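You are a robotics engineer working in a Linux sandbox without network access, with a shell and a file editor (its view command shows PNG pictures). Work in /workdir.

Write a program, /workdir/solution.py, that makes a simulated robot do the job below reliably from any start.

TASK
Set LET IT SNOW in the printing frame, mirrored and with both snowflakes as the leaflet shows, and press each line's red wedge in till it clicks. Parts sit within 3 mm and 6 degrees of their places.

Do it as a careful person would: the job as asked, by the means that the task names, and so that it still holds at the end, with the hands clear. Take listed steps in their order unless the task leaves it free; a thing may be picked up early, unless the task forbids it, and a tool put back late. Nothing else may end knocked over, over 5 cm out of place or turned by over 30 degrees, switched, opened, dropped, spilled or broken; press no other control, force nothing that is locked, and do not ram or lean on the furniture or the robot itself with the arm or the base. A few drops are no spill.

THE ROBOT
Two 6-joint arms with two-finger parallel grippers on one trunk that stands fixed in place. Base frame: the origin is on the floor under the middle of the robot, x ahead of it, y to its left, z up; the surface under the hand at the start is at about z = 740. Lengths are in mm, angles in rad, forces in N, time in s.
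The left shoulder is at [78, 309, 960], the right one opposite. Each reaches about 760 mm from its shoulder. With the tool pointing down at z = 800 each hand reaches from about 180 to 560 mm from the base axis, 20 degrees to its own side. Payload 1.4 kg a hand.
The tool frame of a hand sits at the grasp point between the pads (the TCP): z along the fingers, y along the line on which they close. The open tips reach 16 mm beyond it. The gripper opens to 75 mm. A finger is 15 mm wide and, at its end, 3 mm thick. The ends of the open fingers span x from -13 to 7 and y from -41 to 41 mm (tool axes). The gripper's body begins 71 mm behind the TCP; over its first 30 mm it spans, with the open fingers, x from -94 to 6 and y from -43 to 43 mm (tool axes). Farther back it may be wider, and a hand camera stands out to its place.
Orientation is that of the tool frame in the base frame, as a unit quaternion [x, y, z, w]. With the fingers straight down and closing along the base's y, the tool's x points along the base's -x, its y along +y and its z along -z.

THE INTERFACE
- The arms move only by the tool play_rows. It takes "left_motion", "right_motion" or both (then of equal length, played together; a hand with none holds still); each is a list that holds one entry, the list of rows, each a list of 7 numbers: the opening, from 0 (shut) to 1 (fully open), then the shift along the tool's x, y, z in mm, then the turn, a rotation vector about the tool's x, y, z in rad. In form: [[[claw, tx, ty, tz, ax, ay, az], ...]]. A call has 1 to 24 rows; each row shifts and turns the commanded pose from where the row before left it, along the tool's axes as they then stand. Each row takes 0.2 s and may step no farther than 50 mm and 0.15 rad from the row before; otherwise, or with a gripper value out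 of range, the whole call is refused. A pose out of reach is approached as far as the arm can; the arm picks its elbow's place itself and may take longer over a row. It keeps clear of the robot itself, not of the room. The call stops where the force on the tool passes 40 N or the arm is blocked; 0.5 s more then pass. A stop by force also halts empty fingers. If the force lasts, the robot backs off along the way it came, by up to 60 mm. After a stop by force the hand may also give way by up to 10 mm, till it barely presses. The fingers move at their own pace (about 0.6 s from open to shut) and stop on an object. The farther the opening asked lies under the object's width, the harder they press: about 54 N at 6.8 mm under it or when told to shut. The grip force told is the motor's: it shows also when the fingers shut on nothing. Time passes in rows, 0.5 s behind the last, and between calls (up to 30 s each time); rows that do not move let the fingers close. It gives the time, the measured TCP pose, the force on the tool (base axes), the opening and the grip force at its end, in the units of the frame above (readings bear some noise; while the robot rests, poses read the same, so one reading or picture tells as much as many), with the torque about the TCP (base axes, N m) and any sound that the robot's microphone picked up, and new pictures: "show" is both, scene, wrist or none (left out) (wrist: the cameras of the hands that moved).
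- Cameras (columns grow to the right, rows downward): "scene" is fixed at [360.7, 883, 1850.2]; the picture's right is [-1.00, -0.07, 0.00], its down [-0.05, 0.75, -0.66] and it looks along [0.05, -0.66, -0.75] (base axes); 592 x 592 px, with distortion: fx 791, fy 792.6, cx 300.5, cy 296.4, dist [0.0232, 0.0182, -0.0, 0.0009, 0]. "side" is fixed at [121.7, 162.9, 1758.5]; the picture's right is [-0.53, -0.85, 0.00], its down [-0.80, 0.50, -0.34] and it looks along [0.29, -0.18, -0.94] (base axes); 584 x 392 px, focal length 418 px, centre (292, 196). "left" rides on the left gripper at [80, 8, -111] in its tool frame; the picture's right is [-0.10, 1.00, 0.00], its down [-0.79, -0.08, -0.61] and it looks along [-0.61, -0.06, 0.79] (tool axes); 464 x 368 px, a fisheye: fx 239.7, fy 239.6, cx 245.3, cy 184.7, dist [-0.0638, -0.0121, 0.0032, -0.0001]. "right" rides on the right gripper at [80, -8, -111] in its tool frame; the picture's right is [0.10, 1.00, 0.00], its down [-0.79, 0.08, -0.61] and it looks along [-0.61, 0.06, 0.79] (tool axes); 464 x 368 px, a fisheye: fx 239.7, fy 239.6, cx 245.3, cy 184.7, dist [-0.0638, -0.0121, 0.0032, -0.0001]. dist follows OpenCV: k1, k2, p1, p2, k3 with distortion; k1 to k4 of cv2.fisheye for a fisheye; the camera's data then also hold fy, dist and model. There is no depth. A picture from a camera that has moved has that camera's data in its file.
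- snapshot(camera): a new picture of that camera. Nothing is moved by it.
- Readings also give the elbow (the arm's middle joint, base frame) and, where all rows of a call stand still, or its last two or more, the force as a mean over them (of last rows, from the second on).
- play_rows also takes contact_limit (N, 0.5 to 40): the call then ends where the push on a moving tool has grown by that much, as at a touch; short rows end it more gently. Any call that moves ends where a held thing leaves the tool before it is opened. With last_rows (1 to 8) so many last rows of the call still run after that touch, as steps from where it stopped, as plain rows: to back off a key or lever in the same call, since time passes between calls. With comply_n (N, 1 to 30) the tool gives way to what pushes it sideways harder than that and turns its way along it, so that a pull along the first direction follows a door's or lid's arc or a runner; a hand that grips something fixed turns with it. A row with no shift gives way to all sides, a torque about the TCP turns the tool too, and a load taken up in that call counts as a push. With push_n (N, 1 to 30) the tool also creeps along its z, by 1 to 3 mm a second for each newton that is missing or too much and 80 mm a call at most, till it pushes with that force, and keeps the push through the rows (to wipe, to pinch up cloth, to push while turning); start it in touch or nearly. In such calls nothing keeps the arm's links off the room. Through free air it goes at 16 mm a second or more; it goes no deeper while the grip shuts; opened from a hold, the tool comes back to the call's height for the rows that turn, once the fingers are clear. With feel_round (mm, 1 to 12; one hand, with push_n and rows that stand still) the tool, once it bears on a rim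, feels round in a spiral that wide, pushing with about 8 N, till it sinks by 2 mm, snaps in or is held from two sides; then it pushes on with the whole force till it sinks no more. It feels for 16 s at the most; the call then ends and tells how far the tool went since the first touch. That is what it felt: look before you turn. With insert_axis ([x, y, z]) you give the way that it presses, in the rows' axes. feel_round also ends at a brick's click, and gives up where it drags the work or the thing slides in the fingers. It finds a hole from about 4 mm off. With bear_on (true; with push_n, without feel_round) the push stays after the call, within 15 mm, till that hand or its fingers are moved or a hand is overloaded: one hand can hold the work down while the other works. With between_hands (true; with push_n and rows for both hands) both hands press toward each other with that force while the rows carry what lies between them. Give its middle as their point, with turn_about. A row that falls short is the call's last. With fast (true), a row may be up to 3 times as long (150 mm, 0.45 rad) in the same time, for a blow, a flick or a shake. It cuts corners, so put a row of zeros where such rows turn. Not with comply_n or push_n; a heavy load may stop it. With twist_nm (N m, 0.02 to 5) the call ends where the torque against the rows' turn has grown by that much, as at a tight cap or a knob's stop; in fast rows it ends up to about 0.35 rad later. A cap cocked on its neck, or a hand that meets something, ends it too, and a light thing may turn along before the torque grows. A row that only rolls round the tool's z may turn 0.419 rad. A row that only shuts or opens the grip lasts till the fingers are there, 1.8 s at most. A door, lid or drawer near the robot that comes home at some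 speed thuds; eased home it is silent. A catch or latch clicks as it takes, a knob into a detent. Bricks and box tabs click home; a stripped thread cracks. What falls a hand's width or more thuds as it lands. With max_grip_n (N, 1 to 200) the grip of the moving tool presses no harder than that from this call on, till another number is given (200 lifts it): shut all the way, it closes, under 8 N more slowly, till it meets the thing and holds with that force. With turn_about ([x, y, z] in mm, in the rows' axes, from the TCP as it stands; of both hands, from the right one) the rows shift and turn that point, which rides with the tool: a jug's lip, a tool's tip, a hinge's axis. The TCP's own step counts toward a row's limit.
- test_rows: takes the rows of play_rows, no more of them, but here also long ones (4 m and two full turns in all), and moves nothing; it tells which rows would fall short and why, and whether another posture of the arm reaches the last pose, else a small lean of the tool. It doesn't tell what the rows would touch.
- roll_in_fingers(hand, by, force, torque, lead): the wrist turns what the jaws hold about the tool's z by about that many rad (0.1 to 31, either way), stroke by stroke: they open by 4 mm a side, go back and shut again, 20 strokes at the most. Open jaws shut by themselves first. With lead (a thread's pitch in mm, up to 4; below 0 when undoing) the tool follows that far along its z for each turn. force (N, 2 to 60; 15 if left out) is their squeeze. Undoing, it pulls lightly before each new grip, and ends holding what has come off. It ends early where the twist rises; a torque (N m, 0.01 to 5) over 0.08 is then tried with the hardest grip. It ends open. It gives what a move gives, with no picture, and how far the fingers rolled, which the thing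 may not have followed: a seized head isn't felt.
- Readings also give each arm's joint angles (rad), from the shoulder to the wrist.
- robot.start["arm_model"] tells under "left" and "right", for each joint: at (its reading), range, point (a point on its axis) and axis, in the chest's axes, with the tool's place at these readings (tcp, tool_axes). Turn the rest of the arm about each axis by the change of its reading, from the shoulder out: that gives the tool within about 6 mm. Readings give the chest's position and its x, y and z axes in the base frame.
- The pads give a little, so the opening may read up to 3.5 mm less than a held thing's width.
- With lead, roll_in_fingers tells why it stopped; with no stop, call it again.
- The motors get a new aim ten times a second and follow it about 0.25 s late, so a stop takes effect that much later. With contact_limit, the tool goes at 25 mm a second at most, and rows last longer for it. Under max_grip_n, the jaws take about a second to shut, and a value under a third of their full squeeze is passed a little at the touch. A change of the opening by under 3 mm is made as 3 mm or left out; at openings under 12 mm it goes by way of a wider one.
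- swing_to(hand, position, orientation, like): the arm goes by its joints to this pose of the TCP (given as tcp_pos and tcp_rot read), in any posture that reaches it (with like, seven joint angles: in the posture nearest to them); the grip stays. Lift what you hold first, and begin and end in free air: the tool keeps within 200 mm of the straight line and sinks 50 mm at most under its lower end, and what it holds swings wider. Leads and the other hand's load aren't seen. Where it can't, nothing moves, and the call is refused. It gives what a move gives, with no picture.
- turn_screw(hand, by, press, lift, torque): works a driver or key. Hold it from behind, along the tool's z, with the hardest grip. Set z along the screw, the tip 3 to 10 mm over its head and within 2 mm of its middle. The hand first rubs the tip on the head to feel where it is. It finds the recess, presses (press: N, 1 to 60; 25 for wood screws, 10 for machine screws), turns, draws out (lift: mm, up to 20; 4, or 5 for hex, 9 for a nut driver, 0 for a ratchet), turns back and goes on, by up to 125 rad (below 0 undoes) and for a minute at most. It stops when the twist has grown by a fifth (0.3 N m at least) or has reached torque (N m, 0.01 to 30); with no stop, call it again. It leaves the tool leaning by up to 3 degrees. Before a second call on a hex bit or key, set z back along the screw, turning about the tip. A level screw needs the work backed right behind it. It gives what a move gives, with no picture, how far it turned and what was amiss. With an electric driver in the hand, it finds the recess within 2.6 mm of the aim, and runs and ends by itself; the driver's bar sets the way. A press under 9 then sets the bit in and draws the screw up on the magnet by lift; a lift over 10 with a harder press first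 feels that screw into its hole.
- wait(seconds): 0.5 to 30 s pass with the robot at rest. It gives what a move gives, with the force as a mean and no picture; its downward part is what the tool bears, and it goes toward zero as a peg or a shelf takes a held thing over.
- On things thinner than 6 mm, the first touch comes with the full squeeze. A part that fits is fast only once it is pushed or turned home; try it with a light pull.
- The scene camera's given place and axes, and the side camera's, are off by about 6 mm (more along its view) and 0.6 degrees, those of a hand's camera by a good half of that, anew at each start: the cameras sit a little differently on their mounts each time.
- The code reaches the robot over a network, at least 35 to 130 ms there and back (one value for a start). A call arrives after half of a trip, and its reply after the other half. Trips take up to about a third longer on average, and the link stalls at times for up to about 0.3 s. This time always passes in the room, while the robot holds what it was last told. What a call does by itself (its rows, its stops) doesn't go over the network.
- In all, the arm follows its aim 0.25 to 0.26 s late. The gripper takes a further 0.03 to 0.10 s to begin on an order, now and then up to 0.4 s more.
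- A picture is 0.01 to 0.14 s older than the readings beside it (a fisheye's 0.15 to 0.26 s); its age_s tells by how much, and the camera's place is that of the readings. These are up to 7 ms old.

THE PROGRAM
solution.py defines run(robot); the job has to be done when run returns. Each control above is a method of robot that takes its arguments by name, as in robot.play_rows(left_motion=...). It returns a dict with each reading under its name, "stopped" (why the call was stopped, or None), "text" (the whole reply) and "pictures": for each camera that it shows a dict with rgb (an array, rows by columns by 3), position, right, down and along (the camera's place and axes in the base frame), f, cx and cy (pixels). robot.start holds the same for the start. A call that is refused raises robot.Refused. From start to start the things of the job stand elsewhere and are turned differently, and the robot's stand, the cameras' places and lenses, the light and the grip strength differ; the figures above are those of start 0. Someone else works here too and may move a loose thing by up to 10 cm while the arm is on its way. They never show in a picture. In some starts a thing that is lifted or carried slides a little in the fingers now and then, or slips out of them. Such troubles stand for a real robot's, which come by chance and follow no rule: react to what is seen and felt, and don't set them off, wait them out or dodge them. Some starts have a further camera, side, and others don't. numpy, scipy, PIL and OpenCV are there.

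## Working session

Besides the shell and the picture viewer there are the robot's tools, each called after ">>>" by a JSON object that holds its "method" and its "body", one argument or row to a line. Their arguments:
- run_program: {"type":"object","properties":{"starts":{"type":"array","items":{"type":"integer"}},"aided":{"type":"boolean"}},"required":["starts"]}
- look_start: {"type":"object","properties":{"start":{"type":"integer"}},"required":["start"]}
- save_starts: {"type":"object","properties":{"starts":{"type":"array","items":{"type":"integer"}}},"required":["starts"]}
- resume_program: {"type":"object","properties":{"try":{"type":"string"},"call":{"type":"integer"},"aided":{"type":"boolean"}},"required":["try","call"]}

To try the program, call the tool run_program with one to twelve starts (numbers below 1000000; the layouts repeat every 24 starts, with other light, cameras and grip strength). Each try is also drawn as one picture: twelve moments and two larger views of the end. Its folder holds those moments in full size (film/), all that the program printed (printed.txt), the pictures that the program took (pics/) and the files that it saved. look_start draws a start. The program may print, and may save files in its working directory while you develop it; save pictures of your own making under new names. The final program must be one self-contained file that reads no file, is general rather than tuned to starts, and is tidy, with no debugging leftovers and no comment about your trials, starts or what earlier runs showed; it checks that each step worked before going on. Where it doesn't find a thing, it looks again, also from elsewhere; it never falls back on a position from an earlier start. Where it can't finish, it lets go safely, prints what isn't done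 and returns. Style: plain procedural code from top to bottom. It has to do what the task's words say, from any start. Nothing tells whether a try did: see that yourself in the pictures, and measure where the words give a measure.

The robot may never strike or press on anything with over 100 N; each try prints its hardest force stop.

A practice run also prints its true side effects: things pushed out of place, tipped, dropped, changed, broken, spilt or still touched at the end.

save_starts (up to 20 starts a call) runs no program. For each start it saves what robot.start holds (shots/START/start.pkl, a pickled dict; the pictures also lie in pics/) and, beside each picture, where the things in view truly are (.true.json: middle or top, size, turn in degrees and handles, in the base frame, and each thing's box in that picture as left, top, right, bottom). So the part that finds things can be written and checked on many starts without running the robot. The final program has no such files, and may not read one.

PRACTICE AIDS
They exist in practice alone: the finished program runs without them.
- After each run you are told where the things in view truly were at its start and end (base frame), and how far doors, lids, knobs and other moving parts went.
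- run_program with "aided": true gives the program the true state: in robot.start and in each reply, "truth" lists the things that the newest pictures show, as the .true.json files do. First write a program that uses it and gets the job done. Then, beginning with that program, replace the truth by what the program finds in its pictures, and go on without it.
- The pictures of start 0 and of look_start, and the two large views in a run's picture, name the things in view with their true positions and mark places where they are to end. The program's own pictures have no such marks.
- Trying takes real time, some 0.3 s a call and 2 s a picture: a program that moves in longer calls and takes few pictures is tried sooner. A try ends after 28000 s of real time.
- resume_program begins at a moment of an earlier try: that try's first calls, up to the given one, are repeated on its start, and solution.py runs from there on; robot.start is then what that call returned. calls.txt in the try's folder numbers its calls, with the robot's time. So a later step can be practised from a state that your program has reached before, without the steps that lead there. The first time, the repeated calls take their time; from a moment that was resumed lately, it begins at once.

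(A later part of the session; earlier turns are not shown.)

```bash
cd /workdir && cat src/a_geometry.py src/b_vision.py
```

```text
"""Sets LET IT SNOW in the printing frame and locks each line with its wedge.

Lengths are in mm and angles in rad; poses are 4 x 4 matrices. The hand cameras find the frame, the trays and the
parts by matching their shapes. A Kalman filter learns from those sightings how far each arm is from its readings.
"""
import cv2
import numpy as np
from scipy.ndimage import gaussian_filter1d
from scipy.spatial.transform import Rotation

DEG = np.pi / 180

# ---------------------------------------------------------------- the job and its things

# Each line from its first place to its last: '*' is a snowflake, '_' the space and '#' the wedge.
LINES = ('LET_IT#', '*SNOW*#')
WIDTH = {'L': 16, 'E': 17, 'T': 18, 'I': 12, 'S': 18, 'N': 19, 'O': 20, 'W': 26, 'H': 19, 'A': 20,
         '*': 22, '_': 13, '#': 14}
ONE_WAY_UP = 'LETWA'
DEPTH = 24
RELIEF = 2.3
# A wedge's foot is so much narrower on each side, and tapers over that height.
TAPER = (2.6, 6)

# The frame's and the trays' origins are in the middle of their tops. Lines run from the frame's +x to its -x.
TABLE = 740
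FRAME = (95, 57.5, 17)
SLOT_Y = (24, -24)
SLOT_END = (55.15, 71.45)
SLOT_SIDE = 12.3
SLOT_DEPTH = 11
TRAY = (95, 105, 9)
TRAY_RIM = 4
TRAY_DEPTH = 5


def height(kind):
    """A part's height without its raised sign. Its origin is in the middle of that top face."""
    return 19.5 if kind in '_#' else 20.5


# ---------------------------------------------------------------- poses

def rx(a):
    c, s = np.cos(a), np.sin(a)
    return np.array([[1, 0, 0], [0, c, -s], [0, s, c]])


def ry(a):
    c, s = np.cos(a), np.sin(a)
    return np.array([[c, 0, s], [0, 1, 0], [-s, 0, c]])


def rz(a):
    c, s = np.cos(a), np.sin(a)
    return np.array([[c, -s, 0], [s, c, 0], [0, 0, 1]])


def pose(turn, place=(0, 0, 0)):
    T = np.eye(4)
    T[:3, :3], T[:3, 3] = turn, place
    return T


def shift(x, y, z):
    return pose(np.eye(3), (x, y, z))


def raised(T, z):
    return shift(0, 0, z) @ T


def inv(T):
    return pose(T[:3, :3].T, -T[:3, :3].T @ T[:3, 3])


def apply(T, points):
    return np.asarray(points) @ T[:3, :3].T + T[:3, 3]


def twist(step):
    return pose(Rotation.from_rotvec(step[3:]).as_matrix(), step[:3])


def between(A, B):
    """The shift and rotation vector, in A's axes, that lead from A to B."""
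    D = inv(A) @ B
    return np.r_[D[:3, 3], Rotation.from_matrix(D[:3, :3]).as_rotvec()]


def heading(T):
    return np.arctan2(T[1, 0], T[0, 0])


def wrap(angle):
    return (angle + np.pi) % (2 * np.pi) - np.pi


# ---------------------------------------------------------------- the arms' kinematics

SIDE = {'left': 1, 'right': -1}
DOWN = np.diag([-1.0, 1, -1])
LOW_STOP = np.array([-2.6, -1.53, 0.3, -1.53, -1.53, -2.06])
HIGH_STOP = np.array([2.6, 2.06, 3.05, 1.53, 1.53, 2.06])
WRIST_TO_TCP = np.array([44, 0, 166.27])
CAMERA = np.array([80, 0, -111])


def shoulder(hand):
    return np.array([60.0, 300 * SIDE[hand], 960])


def forward(hand, q):
    """The tool's pose at the angles q: base, shoulder, elbow, wrist pitch, wrist side and roll."""
    R = rz(q[0])
    p = shoulder(hand) + R @ [20, 0, 0]
    for angle, link in ((q[1], [0, 0, 264]), (q[2] - np.pi / 2, [245, 0, 60]), (q[3] - np.pi / 2, [0, 0, -74])):
        R = R @ ry(angle)
        p = p + R @ link
    R = R @ rx(q[4]) @ rz(q[5]) @ DOWN
    return pose(R, p + R @ WRIST_TO_TCP)


def inverse(hand, T):
    """The angles for a tool pose, or for an array of them; for one too far, those of the arm stretched toward it."""
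    x, y, z = np.moveaxis(T[..., :3, 3] - T[..., :3, :3] @ WRIST_TO_TCP - shoulder(hand), -1, 0)
    base = np.arctan2(y, x)
    M = np.moveaxis(T[..., :3, :3] @ DOWN, (-2, -1), (0, 1))
    ahead, across = np.cos(base) * M[0] + np.sin(base) * M[1], np.cos(base) * M[1] - np.sin(base) * M[0]
    pitch = np.arctan2(ahead[2], M[2, 2])
    r, z = np.hypot(x, y) - 20 + 74 * np.sin(pitch), z + 74 * np.cos(pitch)
    a, b, d = 264, np.hypot(245, 60), np.hypot(r, z)
    upper = np.arctan2(r, z) - np.arccos(np.clip((a * a + d * d - b * b) / (2 * a * d), -1, 1))
    elbow = np.pi - np.arccos(np.clip((a * a + b * b - d * d) / (2 * a * b), -1, 1)) + np.arctan2(60, 245)
    return np.stack([base, upper, elbow, pitch + np.pi - upper - elbow, -np.arcsin(across[2]),
                     np.arctan2(across[0], across[1])], -1)


def jacobian(hand, q, point=(0, 0, 0)):
    """How each joint shifts a point of the tool and turns the tool, in the base's axes."""
    T = forward(hand, q)
    J = np.zeros((6, 6))
    for i, step in enumerate(np.eye(6) * 1e-5):
        U = forward(hand, q + step)
        turn = U[:3, :3] @ T[:3, :3].T
        J[:, i] = np.r_[apply(U, point) - apply(T, point), turn[2, 1], turn[0, 2], turn[1, 0]] / 1e-5
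    return J


# ---------------------------------------------------------------- cameras

def camera_pose(pic):
    return pose(np.array([pic['right'], pic['down'], pic['along']]).T, pic['position'])


def project(pic, points):
    x, y, z = points[..., 0], points[..., 1], points[..., 2]
    k = pic.get('dist', (0, 0, 0, 0, 0))
    if pic.get('model') == 'fisheye':
        r = np.hypot(x, y) + 1e-9
        t = np.minimum(np.arctan2(r, z), 1.6)
        scale = t * np.polyval([k[3], k[2], k[1], k[0], 1], t * t) / r
        a, b = x * scale, y * scale
    else:
        a, b = x / z, y / z
        r2 = a * a + b * b
        scale = np.polyval([k[4], k[1], k[0], 1], r2)
        a, b = (a * scale + 2 * k[2] * a * b + k[3] * (r2 + 2 * a * a),
                b * scale + 2 * k[3] * a * b + k[2] * (r2 + 2 * b * b))
    return np.stack([pic['cx'] + pic['f'] * a, pic['cy'] + pic.get('fy', pic['f']) * b], -1)


def rays(pic, pixels):
    """The directions in which pixels of a hand's camera look."""
    a, b = (pixels[..., 0] - pic['cx']) / pic['f'], (pixels[..., 1] - pic['cy']) / pic['fy']
    r = np.hypot(a, b) + 1e-9
    k, t = pic['dist'], np.linspace(0, 1.6, 400)
    t = np.interp(r, t * np.polyval([k[3], k[2], k[1], k[0], 1], t * t), t)
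    return np.stack([a / r * np.sin(t), b / r * np.sin(t), np.cos(t)], -1)


def sample(image, pixels, how=cv2.INTER_CUBIC):
    return cv2.remap(image, pixels[..., 0].astype(np.float32), pixels[..., 1].astype(np.float32), how)


def flow(pic, T, points):
    """How the points' pixels move as their owner, at T in the camera's axes, shifts and turns."""
    now = project(pic, apply(T, points))
    return np.stack([(project(pic, apply(T @ twist(s), points)) - now) / 1e-4 for s in np.eye(6) * 1e-4], -1)


def along_lines(lines, spacing):
    """Points along polylines, and the lines' directions there."""
    points, directions = [], []
    for line in lines:
        line = np.array(line, float)
        for a, b in zip(line[:-1], line[1:]):
            length = np.linalg.norm(b - a)
            n = max(2, int(length / spacing))
            points.append(a + np.outer((np.arange(n) + 0.5) / n, b - a))
            directions.append(np.tile((b - a) / length, (n, 1)))
    return np.vstack(points), np.vstack(directions)


def edge_axes(pic, T, points, directions):
    """Pixels of edge points, with unit vectors along and across the edge."""
    pixels = project(pic, apply(T, points))
    along = project(pic, apply(T, points + 0.1 * directions)) - pixels
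    along /= np.linalg.norm(along, axis=1, keepdims=True) + 1e-9
    return pixels, along, along[:, ::-1] * [-1, 1]


def profiles(image, pixels, along, across, offsets):
    line = pixels[:, None] + offsets[:, None] * across[:, None]
    return sum(sample(image, line + k * along[:, None]) for k in (-1.5, -0.5, 0.5, 1.5)) / 4


# ---------------------------------------------------------------- the fingers in a hand's picture

def finger_outline(opening, side):
    y = opening / 2
    return np.array([(6, y + 20.5, -44), (6, y + 7.5, -12.85), (6, y + 2.7, 13.8), (6, y, 13.8), (-7.4, y, 13.8),
                     (-49.2, y + 1.9, -36)]) * [1, side, 1]


def fit_mount(shots, mount):
    """Where the camera truly sits on the tool, and its blur, from (picture, opening) pairs that show the fingers."""
    prior = 1 / np.array([2.5, 2.5, 4.5, 0.005, 0.005, 0.005]) ** 2
    error = np.zeros(6)
    for reach in (12, 8, 4, 3, 2, 2):
        offsets = np.arange(-4 * reach - 20, 4 * reach + 21) / 4
        slopes, misses, weights, widths = [], [], [], []
        for pic, opening in shots:
            points, directions = along_lines([finger_outline(opening, -1)[::-1], finger_outline(opening, 1)], 3)
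            view = inv(mount @ twist(error))
            pixels, along, across = edge_axes(pic, view, points, directions)
            grey = profiles(pic['rgb'].astype(np.float32).mean(2), pixels, along / 2, across, offsets)
            rise = gaussian_filter1d(grey, 3, axis=1, order=1)
            rough = (rise / (grey + 20))[:, 20:-20].argmax(1) + 20
            k = np.clip((rise * (abs(offsets - offsets[rough, None]) < 1.3)).argmax(1), 16, len(offsets) - 17)
            row = np.arange(len(k))
            a, b, c = rise[row, k - 1], rise[row, k], rise[row, k + 1]
            misses.append(offsets[k] + np.clip((a - c) / (8 * (a - 2 * b + c) - 1e-9), -0.2, 0.2))
            weights.append(np.clip(b / 4, 0, 1) ** 2)
            widths.append(((grey[row, k + 16] - grey[row, k - 16]) / (4 * np.sqrt(2 * np.pi) * b + 1e-9))[b > 2])
            moved = [project(pic, apply(twist(-s) @ view, points)) - pixels for s in np.eye(6) * 1e-4]
            slopes.append(np.stack([(m * across).sum(1) / 1e-4 for m in moved], 1))
        J, miss, weight = np.vstack(slopes), np.concatenate(misses), np.concatenate(weights)
        step = np.zeros(6)
        for scale in np.geomspace(reach / 2, reach / 7, 6):
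            w = weight / (1 + ((miss - J @ step) / scale) ** 2) * 3 / np.sqrt(len(shots))
            step = np.linalg.solve(J.T @ (J * w[:, None]) + np.diag(prior), J.T @ (w * miss) - prior * error)
        error += step
    return mount @ twist(error), float(np.clip(1.25 * np.median(np.concatenate(widths)) - 0.35, 0.55, 1.4))


def clear_view(pic, tool, opening):
    """The pixels that show the room: inside the lens's circle, and not the fingers of the tool at that pose."""
    v, u = np.indices(pic['rgb'].shape[:2])
    hidden = np.zeros(v.shape, np.uint8)
    for side in (-1, 1):
        line = finger_outline(opening, side)
        root = [(6, side * opening / 2, -62), (6, side * (opening / 2 + 24), -62), line[0]]
        for corners in (np.vstack([line, (-49, line[-1, 1], -62), root]), np.vstack([line[:4], root])):
            outline = project(pic, apply(tool, along_lines([corners], 1.5)[0]))
            cv2.fillPoly(hidden, [np.int32(outline * 8)], 1, shift=3)
    hidden = cv2.dilate(hidden, cv2.getStructuringElement(cv2.MORPH_ELLIPSE, (5, 5)))
    clear = (hidden == 0) & (np.hypot(u - pic['cx'], v - pic['cy']) < 0.95 * pic['f']) & (v < pic['cy'] + 62)
    clear[:2] = clear[:, :2] = clear[:, -2:] = False
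    return clear.astype(np.uint8)


# ---------------------------------------------------------------- the frame and the trays, by their edges

def rectangle(y, half_x, half_y, z):
    return [(sx * half_x, y + sy * half_y, z) for sx, sy in ((-1, -1), (1, -1), (1, 1), (-1, 1), (-1, -1))]


def hollows(kind):
    """The recesses of the frame or a tray: middle y, half length, half width and depth."""
    if kind == 'frame':
        return [(y, end, SLOT_SIDE, SLOT_DEPTH) for y, end in zip(SLOT_Y, SLOT_END)]
    return [(0, TRAY[0] - TRAY_RIM, TRAY[1] - TRAY_RIM, TRAY_DEPTH)]


def plate_edges(kind):
    x, y, z = FRAME if kind == 'frame' else TRAY
    lines = [rectangle(0, x, y, 0), rectangle(0, x, y, -z)]
    for middle, a, b, depth in hollows(kind):
        lines += [rectangle(middle, a, b, 0), rectangle(middle, a, b, -depth)]
    if kind == 'frame':
        lines += [rectangle(-47.3, 87.7, 1.8, 0), [(-8, 42.4, 0), (8, 42.4, 0), (0, 55.1, 0), (-8, 42.4, 0)]]
    return along_lines(lines, 3.5)


def cast_plate(kind, eye, ways):
    """How far rays from the eye go till they meet the frame or tray, and a number for the face that they meet."""
    x, y, z = FRAME if kind == 'frame' else TRAY
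    a, b = ([-x, -y, -z] - eye) / ways, ([x, y, 0] - eye) / ways
    near = np.minimum(a, b)
    reach = near.max(-1)
    hit = (reach <= np.maximum(a, b).min(-1)) & (reach > 0)
    face = np.where(hit, 1 + near.argmax(-1), 0)
    px, py = eye[0] + ways[..., 0] * reach, eye[1] + ways[..., 1] * reach
    top = face == 3
    if kind == 'frame':
        face[top & (abs(py + 47.3) < 1.8) & (abs(px) < 87.7)] = 4
        face[top & (py > 42.4) & (abs(px) < 0.63 * (55.1 - py))] = 5
    for middle, a, b, depth in hollows(kind):
        inside = top & (abs(px) < a) & (abs(py - middle) < b)
        far = np.maximum(([-a, middle - b, -depth] - eye) / ways[inside], ([a, middle + b, 1] - eye) / ways[inside])
        reach[inside] = far.min(-1)
        face[inside] = np.where(far.argmin(-1) == 2, 7, 6)
    return np.where(hit, reach, np.inf), face


def match_edges(pic, clear, kind, T, reach):
    """For each edge point in view, how well the faces around it explain the picture at each offset across it."""
    points, directions = plate_edges(kind)
    back = inv(T)
    eye = back[:3, 3]
    pixels, along, across = edge_axes(pic, T, points, directions)
    distance = np.linalg.norm(points - eye, axis=1)
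    ways = (points - eye) / distance[:, None]
    shown = cast_plate(kind, eye, ways)[0] > distance - 1
    if kind == 'frame':
        # Seen from low down, the far outline is easily taken for the edge of something behind it.
        shown &= (ways[:, 2] < -0.7) | (abs(points + 0.1 * ways)[:, :2] < FRAME[:2]).all(1) | (points[:, 2] < 0)
    shown &= sample(clear, pixels[:, None] + np.array([-4, 0, 4])[:, None] * across[:, None], cv2.INTER_NEAREST).all(1)
    if shown.sum() < 30:
        return None
    points, pixels, along, across = points[shown], pixels[shown], along[shown], across[shown]
    fine = np.arange(-36, 37) / 6
    face = cast_plate(kind, eye, rays(pic, pixels[:, None] + fine[:, None] * across[:, None]) @ back[:3, :3].T)[1]
    band = np.c_[np.zeros(len(face), int), np.cumsum(face[:, 1:] != face[:, :-1], 1)]
    band = np.clip(band - band[:, 36:37] + 2, 0, 4)
    basis = gaussian_filter1d((band[..., None] == np.arange(5)).astype(float), 5.4, axis=1, mode='nearest')[:, 9:-9:3]
    window = np.cos(fine[9:-9:3] / 5.5 * np.pi / 2) ** 2
    window /= window.sum()
    basis = (basis - (basis * window[:, None]).sum(1, keepdims=True)) * np.sqrt(window)[:, None]
    offsets = np.arange(-2 * reach - 9, 2 * reach + 10) / 2
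    seen = profiles(pic['rgb'].astype(np.float32), pixels, along, across, offsets)
    seen = np.lib.stride_tricks.sliding_window_view(seen, len(window), axis=1)
    seen = (seen - (seen * window).sum(-1, keepdims=True)) * np.sqrt(window)
    share = seen @ basis[:, None]
    gram = np.linalg.inv(basis.transpose(0, 2, 1) @ basis + 0.002 * np.eye(5))
    score = ((share @ gram[:, None]) * share).sum((2, 3)) / ((seen * seen).sum((2, 3)) + 30)
    offsets = offsets[9:-9]
    score *= sample(clear, pixels[:, None] + offsets[:, None] * across[:, None], cv2.INTER_NEAREST)
    return np.einsum('nkj,nk->nj', flow(pic, T, points), across), offsets, np.exp(12 * (score - 1))


def pull_edges(J, offsets, likely, step, home, prior, scales):
    """Moves a pose step onto the best offsets near it. Gives the step, its information and the share that fits."""
    for scale in scales:
        now = J @ step
        near = likely * np.exp(-0.5 * ((offsets - now[:, None]) / scale) ** 2)
        total = near.sum(1) + 1e-12
        weight = total / (total + 0.05)
        w = weight / max(scale, 0.8) ** 2
        info = J.T @ (J * w[:, None])
        step = step + np.linalg.solve(info + prior, J.T @ (w * (near @ offsets / total - now)) - prior @ (step - home))
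    return step, info, weight.mean()


def fit_plate(pic, clear, kind, guess, spread, start=None):
    """The frame's or a tray's pose in the camera's axes, its information and the share of edges that fit."""
    prior, T = np.linalg.inv(spread), start
    if start is None:
        table = match_edges(pic, clear, kind, guess, 20)
        if table is None:
            return None
        J, offsets, likely = table
        tries = np.random.default_rng(0).standard_normal((3000, 6)) @ np.linalg.cholesky(spread).T
        tries *= np.linspace(0.3, 2, len(tries))[:, None]
        broad = np.log(0.02 + gaussian_filter1d(likely, 3, axis=1))
        column = np.clip(np.rint((tries @ J.T - offsets[0]) * 2).astype(int), 0, len(offsets) - 1)
        best = np.argsort(-broad[np.arange(len(J)), column].sum(1))[:12]
        steps = [pull_edges(*table, s, 0, prior, (2.5, 2, 1.5, 1.2, 1, 0.8, 0.6)) for s in tries[best]]
        T = guess @ twist(max(steps, key=lambda s: s[2] - 0.001 * s[0] @ prior @ s[0])[0])
    for reach, scales in ((5, (2, 1.5, 1.2, 1, 0.8, 0.8)), (2, (1, 0.8, 0.7, 0.6, 0.6, 0.6))):
        table = match_edges(pic, clear, kind, T, reach)
        if table is None:
            return None
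        step, info, share = pull_edges(*table, np.zeros(6), between(T, guess), prior, scales)
        T = T @ twist(step)
    return T, info, share


# ---------------------------------------------------------------- the parts, by drawing them

def strokes(kind):
    """The middle lines of a block's mirrored sign, seen from above."""
    a, b = WIDTH[kind] / 2 - 3.1, 8.05
    twig = [[(0, 0), (0, 9.25)], [(-2.3, 7.25), (0, 4.8), (2.3, 7.25)]]
    hook = [(5.2 * np.cos(t), 4.5 + 3.5 * np.sin(t)) for t in np.linspace(2.9, -0.55, 12)]
    return {'L': [[(a, b), (a, -b), (-a, -b)]],
            'E': [[(-a, b), (a, b), (a, -b), (-a, -b)], [(a, 0), (-3.1, 0)]],
            'T': [[(-a, b), (a, b)], [(0, b), (0, -b)]],
            'I': [[(-a, b), (a, b)], [(0, b), (0, -b)], [(-a, -b), (a, -b)]],
            'S': [hook + [(-x, -y) for x, y in hook[::-1]]],
            'N': [[(-a, b), (-a, -b), (a, b), (a, -b)]],
            'O': [[(a * np.cos(t), b * np.sin(t)) for t in np.linspace(0, 2 * np.pi, 25)]],
            'W': [[(-a, b), (-a / 2, -b), (0, 4.4), (a / 2, -b), (a, b)]],
            'H': [[(-a, b), (-a, -b)], [(a, b), (a, -b)], [(-a, 0), (a, 0)]],
            'A': [[(-a, -b), (0, b), (a, -b)], [(-4.5, -2.85), (4.5, -2.85)]],
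            '*': [np.array(line) @ rz(i * np.pi / 3)[:2, :2] for i in range(6) for line in twig]}.get(kind, [])


def draw_sign(kind):
    sign = np.zeros((641, 641), np.uint8)
    for line in strokes(kind):
        cv2.polylines(sign, [np.int32((np.array(line) + 16) * 320)], False, 1, 34 if kind == '*' else 59, shift=4)
    return sign


SIGNS = {kind: draw_sign(kind) for kind in WIDTH}
# How yellow and how red a part's faces are, in light or shade: its sides across x and y, its top, and its sign.
WOOD = np.float32([(0.26, 0.1), (0.26, 0.1), (0.19, 0.07), (-0.12, 0), (-0.15, -0.02)])
RED = np.float32([(0, 0.55), (0, 0.55), (0, 0.5), (0, 0.55), (0, 0)])


def tints(rgb):
    """How yellow, how red and how bright pixels are."""
    r, g, b = np.moveaxis(rgb, -1, 0)
    return np.stack([(g - b) / (g + b + 12), (r - g) / (r + g + 12), np.log(r + g + b + 30)], -1)


def part_corners(kind, tall=None):
    levels = (-(tall or height(kind)), 0 if kind in '_#' else RELIEF / 2)
    return np.array([(x * WIDTH[kind] / 2, y * DEPTH / 2, z) for x in (-1, 1) for y in (-1, 1) for z in levels])


def cut_patch(pic, clear, pixels, margin, fine):
    """The part of a picture around some pixels, with fine x fine rays for each pixel of it."""
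    size = clear.shape[::-1]
    u0, v0 = np.clip(np.int32(pixels.min(0) - margin), 0, size)
    u1, v1 = np.clip(np.int32(pixels.max(0) + margin + 1), 0, size)
    if min(u1 - u0, v1 - v0) < 12:
        return None
    v, u = np.mgrid[fine * v0:fine * v1, fine * u0:fine * u1]
    ways = rays(pic, (np.stack([u, v], -1) - (fine - 1) / 2) / fine).astype(np.float32)
    return {'rays': np.ascontiguousarray(ways.transpose(2, 0, 1)), 'corner': (u0, v0), 'fine': fine,
            'rgb': pic['rgb'][v0:v1, u0:u1].astype(np.float32), 'clear': clear[v0:v1, u0:u1] > 0}


def draw_part(patch, kind, T, tall, blur):
    """For each pixel, the shares of background and of the part's five faces, and the point of the part it shows."""
    back = inv(T).astype(np.float32)
    eye, ways = back[:3, 3], np.tensordot(back[:3, :3], patch['rays'], 1) + np.float32(1e-9)
    low, high = np.float32([-WIDTH[kind] / 2, -DEPTH / 2, -tall]), np.float32([WIDTH[kind] / 2, DEPTH / 2, 0])
    a, b = (low - eye)[:, None, None] / ways, (high - eye)[:, None, None] / ways
    near, far = np.minimum(a, b), np.maximum(a, b).min(0)
    reach = near.max(0)
    face = np.where(reach == near[2], 3, np.where(reach == near[1], 2, 1))
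    for side in (-1, 1) * (kind == '#'):
        normal = np.float32([side * TAPER[1], 0, -TAPER[0]])
        toward = np.tensordot(normal, ways, 1) + np.float32(1e-9)
        cut = (normal @ np.float32([side * high[0], 0, TAPER[1] - height(kind)] - eye)) / toward
        face[(toward < 0) & (cut > reach)] = 4
        reach, far = np.where(toward < 0, np.maximum(reach, cut), reach), np.where(toward > 0, np.minimum(far, cut), far)
    face *= reach < far
    if kind not in '_#':
        for level in range(4):
            x, y = ways[:2] / ways[2] * np.float32(20 * (RELIEF * level / 3 - eye[2])) + (20 * eye[:2, None, None] + 320)
            face[cv2.remap(SIGNS[kind], x, y, cv2.INTER_NEAREST) > 0] = 4 + level // 3
    size, fine = patch['clear'].shape[::-1], patch['fine']
    cover = np.dstack([cv2.resize(np.float32(face == i), size, interpolation=cv2.INTER_AREA) for i in range(6)])
    cover = cv2.GaussianBlur(cover, (0, 0), blur)
    cover = 1.75 * cover - 0.75 * cv2.GaussianBlur(cover, (0, 0), 1.1)
    points = eye + (ways * reach)[:, fine // 2::fine, fine // 2::fine].transpose(1, 2, 0)
    return cover, np.clip(points, low, high)


def likeness_map(small, large, kind, T, tall):
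    """How like the large patch is a drawing of the part on the small one, for each place that this can slide to."""
    cover = np.maximum(draw_part(small, kind, T, tall, 1.1)[0], 0)
    cover[..., 0] *= cv2.dilate(np.uint8(cover[..., 0] < 0.5), np.ones((5, 5), np.uint8))
    seen = np.float32(large['clear'])
    tint = tints(cv2.GaussianBlur(large['rgb'], (0, 0), 0.7))
    around = np.median(tint[large['clear']], 0) if seen.any() else np.zeros(3, np.float32)
    tint = (tint - around) * seen[..., None]
    expected = np.vstack([(0, 0), (RED if kind == '#' else WOOD) - around[:2]]).astype(np.float32)
    drawing, use = cover @ expected, cover.sum(2)

    def total(image, kernel):
        return cv2.matchTemplate(np.ascontiguousarray(image), np.ascontiguousarray(kernel), cv2.TM_CCORR)

    count = total(seen, use) + 1e-3
    both, theirs = total(tint[..., :2], drawing), total((tint[..., :2] ** 2).sum(2), use)
    ours = total(seen, (drawing ** 2).sum(2) / (use + 1e-6))
    for c in range(2):
        a, b = total(tint[..., c], use), total(seen, drawing[..., c])
        both, theirs, ours = both - a * b / count, theirs - a * a / count, ours - b * b / count
    by_tint = both / np.sqrt((np.maximum(theirs, 0) + 2e-4 * count) * (np.maximum(ours, 0) + 1e-4 * count))
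    mean = total(tint[..., 2], use) ** 2 / count
    faces = [cover[..., i] for i in range(4)] + [cover[..., 4] + cover[..., 5]]
    by_faces = sum(total(tint[..., 2], face) ** 2 / (total(seen, face) + 1) for face in faces)
    by_light = np.clip((by_faces - mean) / (total(tint[..., 2] ** 2, use) - mean + 0.01 * count), 0, 1)
    return (0.6 * by_tint + 0.4 * np.sqrt(by_light)) * np.minimum(2.5 * count / (use.sum() + 1), 1)


def slide_part(pic, clear, kind, T, tall, reach):
    """Slides a drawing of the part over the picture by up to reach pixels. Gives the best pose and its likeness."""
    corners = project(pic, apply(T, part_corners(kind, tall)))
    small, large = cut_patch(pic, clear, corners, 3, 1), cut_patch(pic, clear, corners, 3 + reach, 1)
    if small is None:
        return T, 0
    likeness = likeness_map(small, large, kind, T, tall)
    v, u = np.unravel_index(likeness.argmax(), likeness.shape)
    way = rays(pic, project(pic, T[:3, 3]) + np.array([u, v]) + large['corner'] - small['corner'])
    return pose(T[:3, :3], way * np.linalg.norm(T[:3, 3])), float(likeness[v, u])


def tents(shape, count):
    """Overlapping bumps on a count x count grid over an image."""
    v, u = (np.maximum(0, 1 - abs(np.linspace(0, count - 1, n)[:, None] - np.arange(count))) for n in shape)
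    return (v[:, None, :, None] * u[None, :, None, :]).reshape(*shape, -1)


def fit_part(pic, clear, kind, guess, spread, blur, start=None, tall=None):
    """A part's pose in the camera's axes, its information and the share of the contrast that it leaves unexplained."""
    T, tall, prior = guess if start is None else start, tall or height(kind), np.linalg.inv(spread)
    patch = cut_patch(pic, clear, project(pic, apply(T, part_corners(kind, tall))), 7, 3)
    if patch is None:
        return None
    shape = patch['clear'].shape
    shading = [np.dstack([np.ones(shape), tents(shape, n)]) for n in (7, 3, 3, 4, 2, 3)]
    owner = np.repeat(np.arange(6), [s.shape[2] for s in shading])
    ridge = np.diag(np.concatenate([np.r_[0.01, np.full(s.shape[2] - 1, 0.7)] for s in shading]))
    shading = np.dstack(shading)
    noise = 9 + (0.04 * cv2.GaussianBlur(patch['rgb'].max(2), (0, 0), 1.5)) ** 2
    for turn in range(12):
        cover, points = draw_part(patch, kind, T, tall, blur)
        use = (cv2.dilate(np.uint8(cover[..., 0] < 0.5), np.ones((7, 7), np.uint8)) > 0) & patch['clear']
        if use.sum() < 100:
            return None
        ramps, seen = shading[use], patch['rgb'][use]
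        basis = cover[use][:, owner] * ramps
        weight = trust = noise[use].mean() / noise[use]
        for _ in range(2):
            weighted = basis.T * weight
            blend = np.linalg.solve(weighted @ basis + ridge, weighted)
            colours = blend @ seen
            miss = seen - basis @ colours
            error = (miss * miss).sum(1) * trust
            weight = trust / (1 + error / (8 * np.median(error) + 1))
        F = flow(pic, T, points[use])
        down, right = ((slope[use][:, owner] * ramps) @ colours for slope in np.gradient(cover, axis=(0, 1)))
        J = -(right[:, :, None] * F[:, None, 0] + down[:, :, None] * F[:, None, 1]).reshape(len(seen), -1)
        J = (J - basis @ (blend @ J)).reshape(-1, 6)
        w = np.repeat(weight, 3) / (4 * np.mean(error * weight / trust))
        info = J.T @ (J * w[:, None])
        step = np.linalg.solve(info + prior, J.T @ (w * miss.ravel()) - prior @ between(guess, T))
        T = T @ twist(step)
        if turn > 0 and abs(step * [1, 1, 1, 15, 15, 15]).max() < 0.04:
            break
    contrast = (((seen - np.average(seen, 0, trust)) ** 2).sum(1) * trust).mean()
    return T, info, float(error.mean() / contrast)
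```

```bash
cd /workdir && cat src/c_robot.py
```

```text
# ---------------------------------------------------------------- what is known of the arms and the things

# An arm's true angles are its readings, plus a fixed offset, a part that wanders as it moves, backlash and sag.
OFFSET, WANDER, BACKLASH, SAG, STAND = slice(0, 6), slice(6, 12), slice(12, 18), slice(18, 24), slice(24, 27)
ARM_MEAN = np.r_[np.zeros(12), np.full(6, 0.002), np.zeros(9)]
ARM_SPREAD = np.r_[0.015, 0.015, 0.015, 0.03, 0.03, 0.04, np.full(6, 0.004), np.full(6, 0.002),
                   0, 0.004, 0.004, 0.01, 0.01, 0, 2, 2, 2]

# How far a command has to lead each joint to move it up or down against its friction, and the joints' stiffness.
LAG = {1: np.array([9, 22, 16, 25, 19, 18]) / 1000, -1: np.array([9, 34, 21, 25, 20, 19]) / 1000}
STIFFNESS = np.array([80, 80, 80, 10, 10, 10]) * 1000

# What a fit gets wrong of the frame's pose and of a tray's, whose rim's edges look much alike.
PLATE_DOUBT = {'frame': (0.15, 0.1, 0.2, 0.1 * DEG, 0.1 * DEG, 0.05 * DEG), 'tray': (3, 3, 4, 1.5 * DEG, 1.5 * DEG, DEG)}

STATE = {}
ARMS = {}
THINGS = {}


def add_unknowns(mean, spread):
    n, m = len(STATE['mean']), len(mean)
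    STATE['mean'] = np.r_[STATE['mean'], mean]
    STATE['cov'] = np.pad(STATE['cov'], (0, m)) + np.diag(np.r_[np.zeros(n), np.square(spread)])
    return np.arange(n, n + m)


def read_pose(reply, hand):
    return pose(Rotation.from_quat(reply[hand + '_tcp_rot']).as_matrix(), reply[hand + '_tcp_pos'])


def read_angles(reply, hand):
    """The motors' angles: the coarse joint readings, refined by the reading of the tool's pose."""
    j, s = np.round(np.array(reply[hand + '_joint angles']) / DEG, 1) * DEG, -SIDE[hand]
    q = np.array([s * j[0], j[1], j[3], j[4], s * (np.pi / 2 - j[5]), -s * j[6]])
    T, trust = forward(hand, q), 1 / np.array([0.15, 0.15, 0.15, 0.001, 0.001, 0.001])
    off = np.kron(np.eye(2), T[:3, :3]) @ between(T, read_pose(reply, hand)) * trust
    J = jacobian(hand, q) * trust[:, None]
    return q + np.linalg.solve(J.T @ J + np.eye(6) / 0.0005 ** 2, J.T @ off)


def levers(hand, q):
    return -jacobian(hand, q, (-44, 0, -130))[2] / 100 - [0, 4, 2.5, 0, 0, 0]


def begin(robot):
    STATE.update(robot=robot, mean=np.zeros(0), cov=np.zeros((0, 0)), clicks=0, working=None, homes=[])
    THINGS.clear()
    for hand in SIDE:
        T = read_pose(robot.start, hand)
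        ARMS[hand] = {'index': add_unknowns(ARM_MEAN, ARM_SPREAD), 'aim': T, 'read': inverse(hand, T),
                      'play': np.zeros(6), 'claw': 1.0, 'lost': False, 'held': None, 'shunned': [], 'blur': 0.9,
                      'mount': inv(T) @ camera_pose(robot.start['pictures'][hand]),
                      'lag': {way: LAG[way].copy() for way in LAG}}
    take_readings(robot.start)


def take_readings(reply):
    for hand, arm in ARMS.items():
        read = read_angles(reply, hand)
        moved = read - arm['read']
        arm.update(read=read, play=np.clip(arm['play'] + moved / 0.006, -1, 1), levers=levers(hand, read),
                   opening=reply[hand + '_width'], force=np.array(reply[hand + '_force']))
        keep = np.exp(-0.01 - 2 * abs(moved) - np.linalg.norm(moved))
        i = arm['index'][WANDER]
        STATE['mean'][i] *= keep
        STATE['cov'][i] *= keep[:, None]
        STATE['cov'][:, i] *= keep
        STATE['cov'][i, i] += ARM_SPREAD[WANDER] ** 2 * (1 - keep ** 2)


def angles(hand, mean=None):
    """The arm's true angles, as far as they are known."""
    arm = ARMS[hand]
    x = (STATE['mean'] if mean is None else mean)[arm['index']]
    return arm['read'] + x[OFFSET] + x[WANDER] - x[BACKLASH] * arm['play'] + x[SAG] * arm['levers']


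def tool(hand, mean=None):
    """The tool's true pose, as far as it is known."""
    mean = STATE['mean'] if mean is None else mean
    return shift(*mean[ARMS[hand]['index'][STAND]]) @ forward(hand, angles(hand, mean))


def angles_for(hand, T):
    return inverse(hand, shift(*-STATE['mean'][ARMS[hand]['index'][STAND]]) @ T)


def readings_for(hand, q, play):
    """What the arm will read at these true angles, with its backlash taken up that way."""
    x = STATE['mean'][ARMS[hand]['index']]
    keep = np.exp(-np.linalg.norm(q - angles(hand)))
    return q - x[OFFSET] - x[WANDER] * keep + x[BACKLASH] * play - x[SAG] * levers(hand, q)


def note(name, kind, T, spread):
    """Enters a thing that rests level at the pose T, forgetting where it was before."""
    if name not in THINGS:
        THINGS[name] = {'index': add_unknowns(np.zeros(3), np.zeros(3))}
    THINGS[name].update(kind=kind, z=T[2, 3], where='loose')
    i = THINGS[name]['index']
    STATE['mean'][i] = T[0, 3], T[1, 3], heading(T)
    STATE['cov'][i] = STATE['cov'][:, i] = 0
    loosen(name, spread)


def loosen(name, spread):
    i = THINGS[name]['index']
    STATE['cov'][i, i] += np.array([spread[0], spread[0], spread[1]]) ** 2


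def place_of(name, mean=None):
    thing = THINGS[name]
    if thing['where'] == 'set':
        return place_of('frame', mean) @ thing['seat']
    x, y, turn = (STATE['mean'] if mean is None else mean)[thing['index']]
    return pose(rz(turn), (x, y, thing['z']))


def part_doubt(T):
    """The covariance of what a fit gets wrong of a part at T in the camera's axes, mostly along the line of sight."""
    sight = T[:3, :3].T @ T[:3, 3] / np.linalg.norm(T[:3, 3])
    doubt = np.diag(np.array([0.2, 0.2, 0.2, 2 * DEG, 2 * DEG, 0.4 * DEG]) ** 2)
    doubt[:3, :3] += np.outer(sight, sight) * (np.linalg.norm(T[:3, 3]) / 100) ** 4
    return doubt


def expect(hand, name):
    """A thing's expected pose in the camera's axes, how that depends on the unknowns, and its covariance."""
    def view(mean):
        return inv(tool(hand, mean) @ ARMS[hand]['mount']) @ place_of(name, mean)

    T, J = view(STATE['mean']), np.zeros((6, len(STATE['mean'])))
    for i in np.r_[ARMS[hand]['index'], THINGS[name]['index']]:
        mean = STATE['mean'].copy()
        mean[i] += 1e-5
        J[:, i] = between(T, view(mean)) / 1e-5
    kind = THINGS[name]['kind']
    doubt = part_doubt(T) if kind in WIDTH else np.diag(np.square(PLATE_DOUBT[kind]))
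    return T, J, J @ STATE['cov'] @ J.T + doubt


def learn(expected, J, spread, found, info):
    """Updates the unknowns with a pose that was fitted under the expectation, and that fit's information."""
    gain = STATE['cov'] @ J.T @ np.linalg.inv(spread)
    STATE['mean'] += gain @ between(expected, found)
    cov = STATE['cov'] - gain @ (spread - np.linalg.inv(info + np.linalg.inv(spread))) @ gain.T
    STATE['cov'] = (cov + cov.T) / 2


def surprise(expected, spread, found):
    step = between(expected, found)
    return step @ np.linalg.solve(spread, step)


# ---------------------------------------------------------------- moving

def ask(control, **arguments):
    """Calls one of the robot's controls, and counts the clicks that it has heard."""
    reply = getattr(STATE['robot'], control)(**arguments)
    STATE['clicks'] += any(sound in reply['text'].partition('heard:')[2] for sound in ('click', 'snap'))
    return reply


def rows_through(arm, commands, longest):
    """The rows that lead through these commanded poses, none more than so many times a row's limit."""
    aim, rows = arm['aim'], []
    for goal in commands:
        step = between(aim, goal)
        size = max(np.linalg.norm(step[:3]) / 49, np.linalg.norm(step[3:]) / 0.148) / longest
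        for left in range(int(size) + 1, 0, -1):
            step = between(aim, goal) / left
            aim = aim @ twist(step)
            rows.append([float(v) for v in (arm['claw'], *step)])
    return rows


def play(hand, commands, **options):
    """Sends the arm through these commanded angles. Raises InterruptedError if the robot stops short of them."""
    arm = ARMS[hand]
    goals = [forward(hand, np.clip(q, LOW_STOP, HIGH_STOP)) for q in commands]
    rows = rows_through(arm, goals, 1)
    for first in range(0, len(rows), 24):
        reply = ask('play_rows', **{hand + '_motion': [rows[first:first + 24]]}, **options)
        take_readings(reply)
        if reply['stopped'] or 'out of reach' in reply['text']:
            arm.update(aim=read_pose(reply, hand), lost=True)
            raise InterruptedError(reply['stopped'] or 'out of reach')
    arm['aim'] = goals[-1]
    if arm['held'] and arm['opening'] < 7:
        raise InterruptedError('the fingers are empty')


def lag(arm, way):
    """How far each command has to lead its joint to move it that way; for no way, the middle of the dead band."""
    up, down = arm['lag'][1], arm['lag'][-1]
    return np.where(way > 0, up, np.where(way < 0, -down, (up - down) / 2))


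def follow(hand, path, free=True):
    """Moves through a list of true angles, one to a row, with each command leading its joint by its friction."""
    arm = ARMS[hand]
    here, slack, commands = angles(hand), arm['play'], []
    steps = np.diff([here] + list(path), axis=0)
    began = arm['read']
    for q, step in zip(path, steps):
        way = np.sign(step) * (abs(step) > 0.0003)
        slack = np.where(way, way, slack)
        goal = readings_for(hand, q, slack)
        commands.append(goal + lag(arm, way))
    play(hand, commands + [commands[-1], goal + lag(arm, 0 * way)])
    for j in np.flatnonzero((way * (arm['read'] - began) > 0.015) & (abs(steps[-1]) < 0.05) & free):
        arm['lag'][way[j]][j] += np.clip(0.4 * way[j] * (goal - arm['read'])[j], -0.003, 0.003)


def line_to(start, goal, pace):
    """Poses along the straight line to goal, pace mm apart."""
    step = between(start, goal)
    n = int(max(np.linalg.norm(step[:3]) / pace, np.linalg.norm(step[3:]) / 0.012 / pace)) + 1
    return [start @ twist(step * (i + 1) / n) for i in range(n)]


def glide(hand, goal, pace=6):
    follow(hand, [angles_for(hand, T) for T in line_to(tool(hand), goal, pace)])


def swing_path(hand, start, goal):
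    """Angles that carry the tool over a low arc to goal, with the wrist taking the way round that it can."""
    a, b, way = angles_for(hand, start), angles_for(hand, goal), goal[:3, 3] - start[:3, 3]
    n = int(max(np.linalg.norm(way) / 35, abs(b - a).sum() / 0.16)) + 2
    path = []
    for share in np.sin(np.arange(1, n + 1) / n * np.pi / 2):
        arc = [0, 0, min(n - 2, 12) * np.sin(share * np.pi)]
        path.append(angles_for(hand, pose(forward(hand, a + (b - a) * share)[:3, :3], start[:3, 3] + way * share + arc)))
    return path


def swing(hand, goal):
    if ARMS[hand]['lost']:
        resync(hand)
    follow(hand, swing_path(hand, tool(hand), goal))


def can_go(hand, *goals):
    """Asks the robot whether the arm can swing through these poses without meeting its limits or the robot's body."""
    commands = []
    for start, goal in zip((tool(hand),) + goals, goals):
        path = swing_path(hand, start, goal)
        commands += [forward(hand, readings_for(hand, q, 0)) for q in path[::-(len(path) // 4 + 2)][::-1]]
    reply = ask('test_rows', **{hand + '_motion': [rows_through(ARMS[hand], commands, 20)]})
    if any('fall short' in key for key in reply):
        ARMS[hand]['shunned'].append((goals[-1], np.inf))
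        return False
    return True


def strain(hand, T):
    """How hard a tool pose, or each of an array, is for an arm: 0 if it is easy, infinite if it is out of range."""
    q = angles_for(hand, T) - STATE['mean'][ARMS[hand]['index'][OFFSET]]
    room = np.minimum(q - LOW_STOP, HIGH_STOP - q)[..., [0, 1, 3, 4, 5]].min(-1)
    camera = T[..., :3, :] @ np.r_[CAMERA, 1]
    shortfalls = ((1.15 - q[..., 2]) / 0.3, (0.35 - room) / 0.15, (q[..., 2] - 2.5) / 0.2, (200 - camera[..., 0]) / 30,
                  -(T[..., 1, 3] * SIDE[hand] + 100) / 100)
    cost = np.where((q[..., 2] > 0.55) & (room > 0.06), sum(np.maximum(s, 0) ** 2 for s in shortfalls), np.inf)
    for failed, penalty in ARMS[hand]['shunned']:
        cost += np.where(np.linalg.norm((T - failed)[..., :3, :] * [100, 100, 100, 1], axis=(-2, -1)) < 22, penalty, 0)
    return cost


def miss(hand, goal, point):
    """How far a point of the tool and the tool's turn are from the goal, in the goal's own level axes."""
    now, level = tool(hand), level_axes(goal)
    turn = Rotation.from_matrix(goal[:3, :3] @ now[:3, :3].T).as_rotvec()
    return np.r_[level.T @ (apply(goal, point) - apply(now, point)), level.T @ turn]


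def level_axes(T):
    """Axes with z up and y along the line on which the fingers close."""
    return rz(np.arctan2(-T[0, 1], T[1, 1]))


def settle(hand, goal, allowed, point=(0, 0, 16)):
    """Nudges single joints past their friction till the tool is as near the goal as allowed."""
    arm, axes = ARMS[hand], np.kron(np.eye(2), level_axes(goal).T)
    extra = np.zeros(6)
    for _ in range(10):
        off = miss(hand, goal, point) / allowed
        if abs(off).max() < 1 or np.linalg.norm(arm['force']) > 4:
            break
        J = axes @ jacobian(hand, angles(hand), point) / allowed[:, None]
        scatter = ((J * [0.0018, 0.003, 0.003, 0.002, 0.0015, 0.002]) ** 2).sum(0)
        options = []
        for chosen in np.unpackbits(np.arange(1, 64, dtype=np.uint8)[:, None], axis=1)[:, 2:]:
            A = J * chosen
            step = np.linalg.solve(A.T @ A + 300 * np.eye(6), A.T @ off)
            options.append((((off - A @ step) ** 2).sum() + 300 * step @ step + scatter @ chosen, step))
        cost, step = min(options, key=lambda option: option[0])
        if cost > off @ off:
            break
        way, began = np.sign(step) * (abs(step) > 1e-6), arm['read']
        pulse = began + lag(arm, way) + step + way * extra
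        play(hand, [pulse, pulse, began + step + lag(arm, 0 * way)])
        short = way * (step - arm['read'] + began)
        extra += np.where(short > 0.7 * abs(step), 0.003, np.clip(0.5 * short, -0.004, 0.004))
    return abs(miss(hand, goal, point) / allowed).max() < 1


def bearing(hand, T, point, force):
    """The angles to ask for so that the tool, held up at T, presses on a point of it with that force."""
    q = angles_for(hand, T)
    return q + jacobian(hand, q, point)[:3].T @ force / STIFFNESS


def ease(hand):
    """Takes the push off the tool and leaves it where it is."""
    arm = ARMS[hand]
    play(hand, [arm['read'] + lag(arm, np.zeros(6))] * 2)


def set_fingers(hand, opening, **options):
    arm = ARMS[hand]
    arm['claw'] = opening / 75
    play(hand, [inverse(hand, arm['aim'])] * 2, **options)


def resync(hand):
    """After a stop the commanded pose is uncertain; a swing to the present pose, in free air, fixes it again."""
    T = forward(hand, ARMS[hand]['read'])
    ARMS[hand]['lost'] = False
    try:
        take_readings(ask('swing_to', hand=hand, position=T[:3, 3].tolist(),
                          orientation=Rotation.from_matrix(T[:3, :3]).as_quat().tolist()))
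        ARMS[hand]['aim'] = T
    except STATE['robot'].Refused:
        pass


def park(hand):
    swing(hand, pose(rz(0.3 * SIDE[hand]) @ DOWN, (300, 390 * SIDE[hand], 900)))


def take_turn(hand):
    """Parks the other arm, so that this one has the table to itself."""
    if STATE['working'] not in (None, hand):
        park(STATE['working'])
    STATE['working'] = hand


# ---------------------------------------------------------------- looking

def snap(camera):
    return ask('snapshot', camera=camera)['pictures'][camera]


def part_view(hand, name):
    """A part's pose in the camera's axes."""
    arm = ARMS[hand]
    if arm['held'] == name:
        return inv(arm['mount']) @ arm['grip']
    return inv(tool(hand) @ arm['mount']) @ place_of(name)


def shown_height(name):
    return height(THINGS[name]['kind']) - SLOT_DEPTH * (THINGS[name]['where'] == 'set')


def unhidden(hand, pic, name):
    """The pixels in which neither the fingers nor other parts get in the way of this thing."""
    arm = ARMS[hand]
    clear = clear_view(pic, inv(arm['mount']), arm['opening'])
    others = np.ones_like(clear)
    parts = [n for n, t in THINGS.items() if t['kind'] in WIDTH and (t['where'] in ('loose', 'set') or n == arm['held'])]
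    views = {n: part_view(hand, n) for n in parts}
    for n in sorted(parts, key=lambda n: -np.linalg.norm(views[n][:3, 3])):
        corners = apply(views[n], part_corners(THINGS[n]['kind'], shown_height(n)))
        if corners[:, 2].min() > 20:
            hull = cv2.convexHull(np.int32(project(pic, corners) * 8))
            cv2.fillConvexPoly(others, hull, int(n == name), shift=3)
            if n != name:
                cv2.polylines(others, [hull], True, 0, 3, shift=3)
    return clear & others


def see_plate(hand, pic, name, start=None):
    expected, J, spread = expect(hand, name)
    fit = fit_plate(pic, unhidden(hand, pic, name), THINGS[name]['kind'], expected, spread, start)
    trace('plate', name, fit and (round(fit[2], 2), round(surprise(expected, spread, fit[0]), 1), between(expected, fit[0]) * UNITS))
    if fit is None or fit[2] < 0.52 or surprise(expected, spread, fit[0]) > 60:
        return False
    learn(expected, J, spread, *fit[:2])
    return True


def track_part(hand, pic, name, expected, spread):
    """Fits a part near where it is expected, searching as far as the spread asks."""
    kind, clear, tall = THINGS[name]['kind'], unhidden(hand, pic, name), shown_height(name)
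    reach = np.clip(3 * np.sqrt(spread[:3, :3].diagonal().max()) * pic['f'] / np.linalg.norm(expected[:3, 3]), 4, 30)
    start, likeness = slide_part(pic, clear, kind, expected, tall, int(reach))
    fit = fit_part(pic, clear, kind, expected, spread, ARMS[hand]['blur'], start, tall) if likeness > 0.4 else None
    trace('part', name, round(likeness, 2), fit and (round(fit[2], 2), round(surprise(expected, spread, fit[0]), 1), between(expected, fit[0]) * UNITS))
    return fit if fit and fit[2] < 0.25 and surprise(expected, spread, fit[0]) < 60 else None


def see_part(hand, pic, name):
    expected, J, spread = expect(hand, name)
    fit = track_part(hand, pic, name, expected, spread)
    if fit:
        learn(expected, J, spread, *fit[:2])
    return bool(fit)


def see_held(hand, pic):
    """Checks how the part sits in the fingers, and takes a clear change as a slide. Tells whether it slid."""
    arm = ARMS[hand]
    expected = inv(arm['mount']) @ arm['grip']
    axes = np.kron(np.eye(2), arm['grip'][:3, :3].T)
    spread = axes @ np.diag(np.array([3, 0.5, 3, 0.5 * DEG, 6 * DEG, 0.5 * DEG]) ** 2) @ axes.T
    fit = track_part(hand, pic, arm['held'], expected, spread)
    doubt = part_doubt(expected) * (2 if THINGS[arm['held']]['kind'] == '#' else 1) + spread / 16
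    if fit is None or fit[2] > 0.1 or surprise(expected, doubt, fit[0]) < 14:
        return False
    trace('SLID', between(expected, fit[0]) * UNITS)
    arm['grip'] = arm['mount'] @ fit[0]
    return True
```

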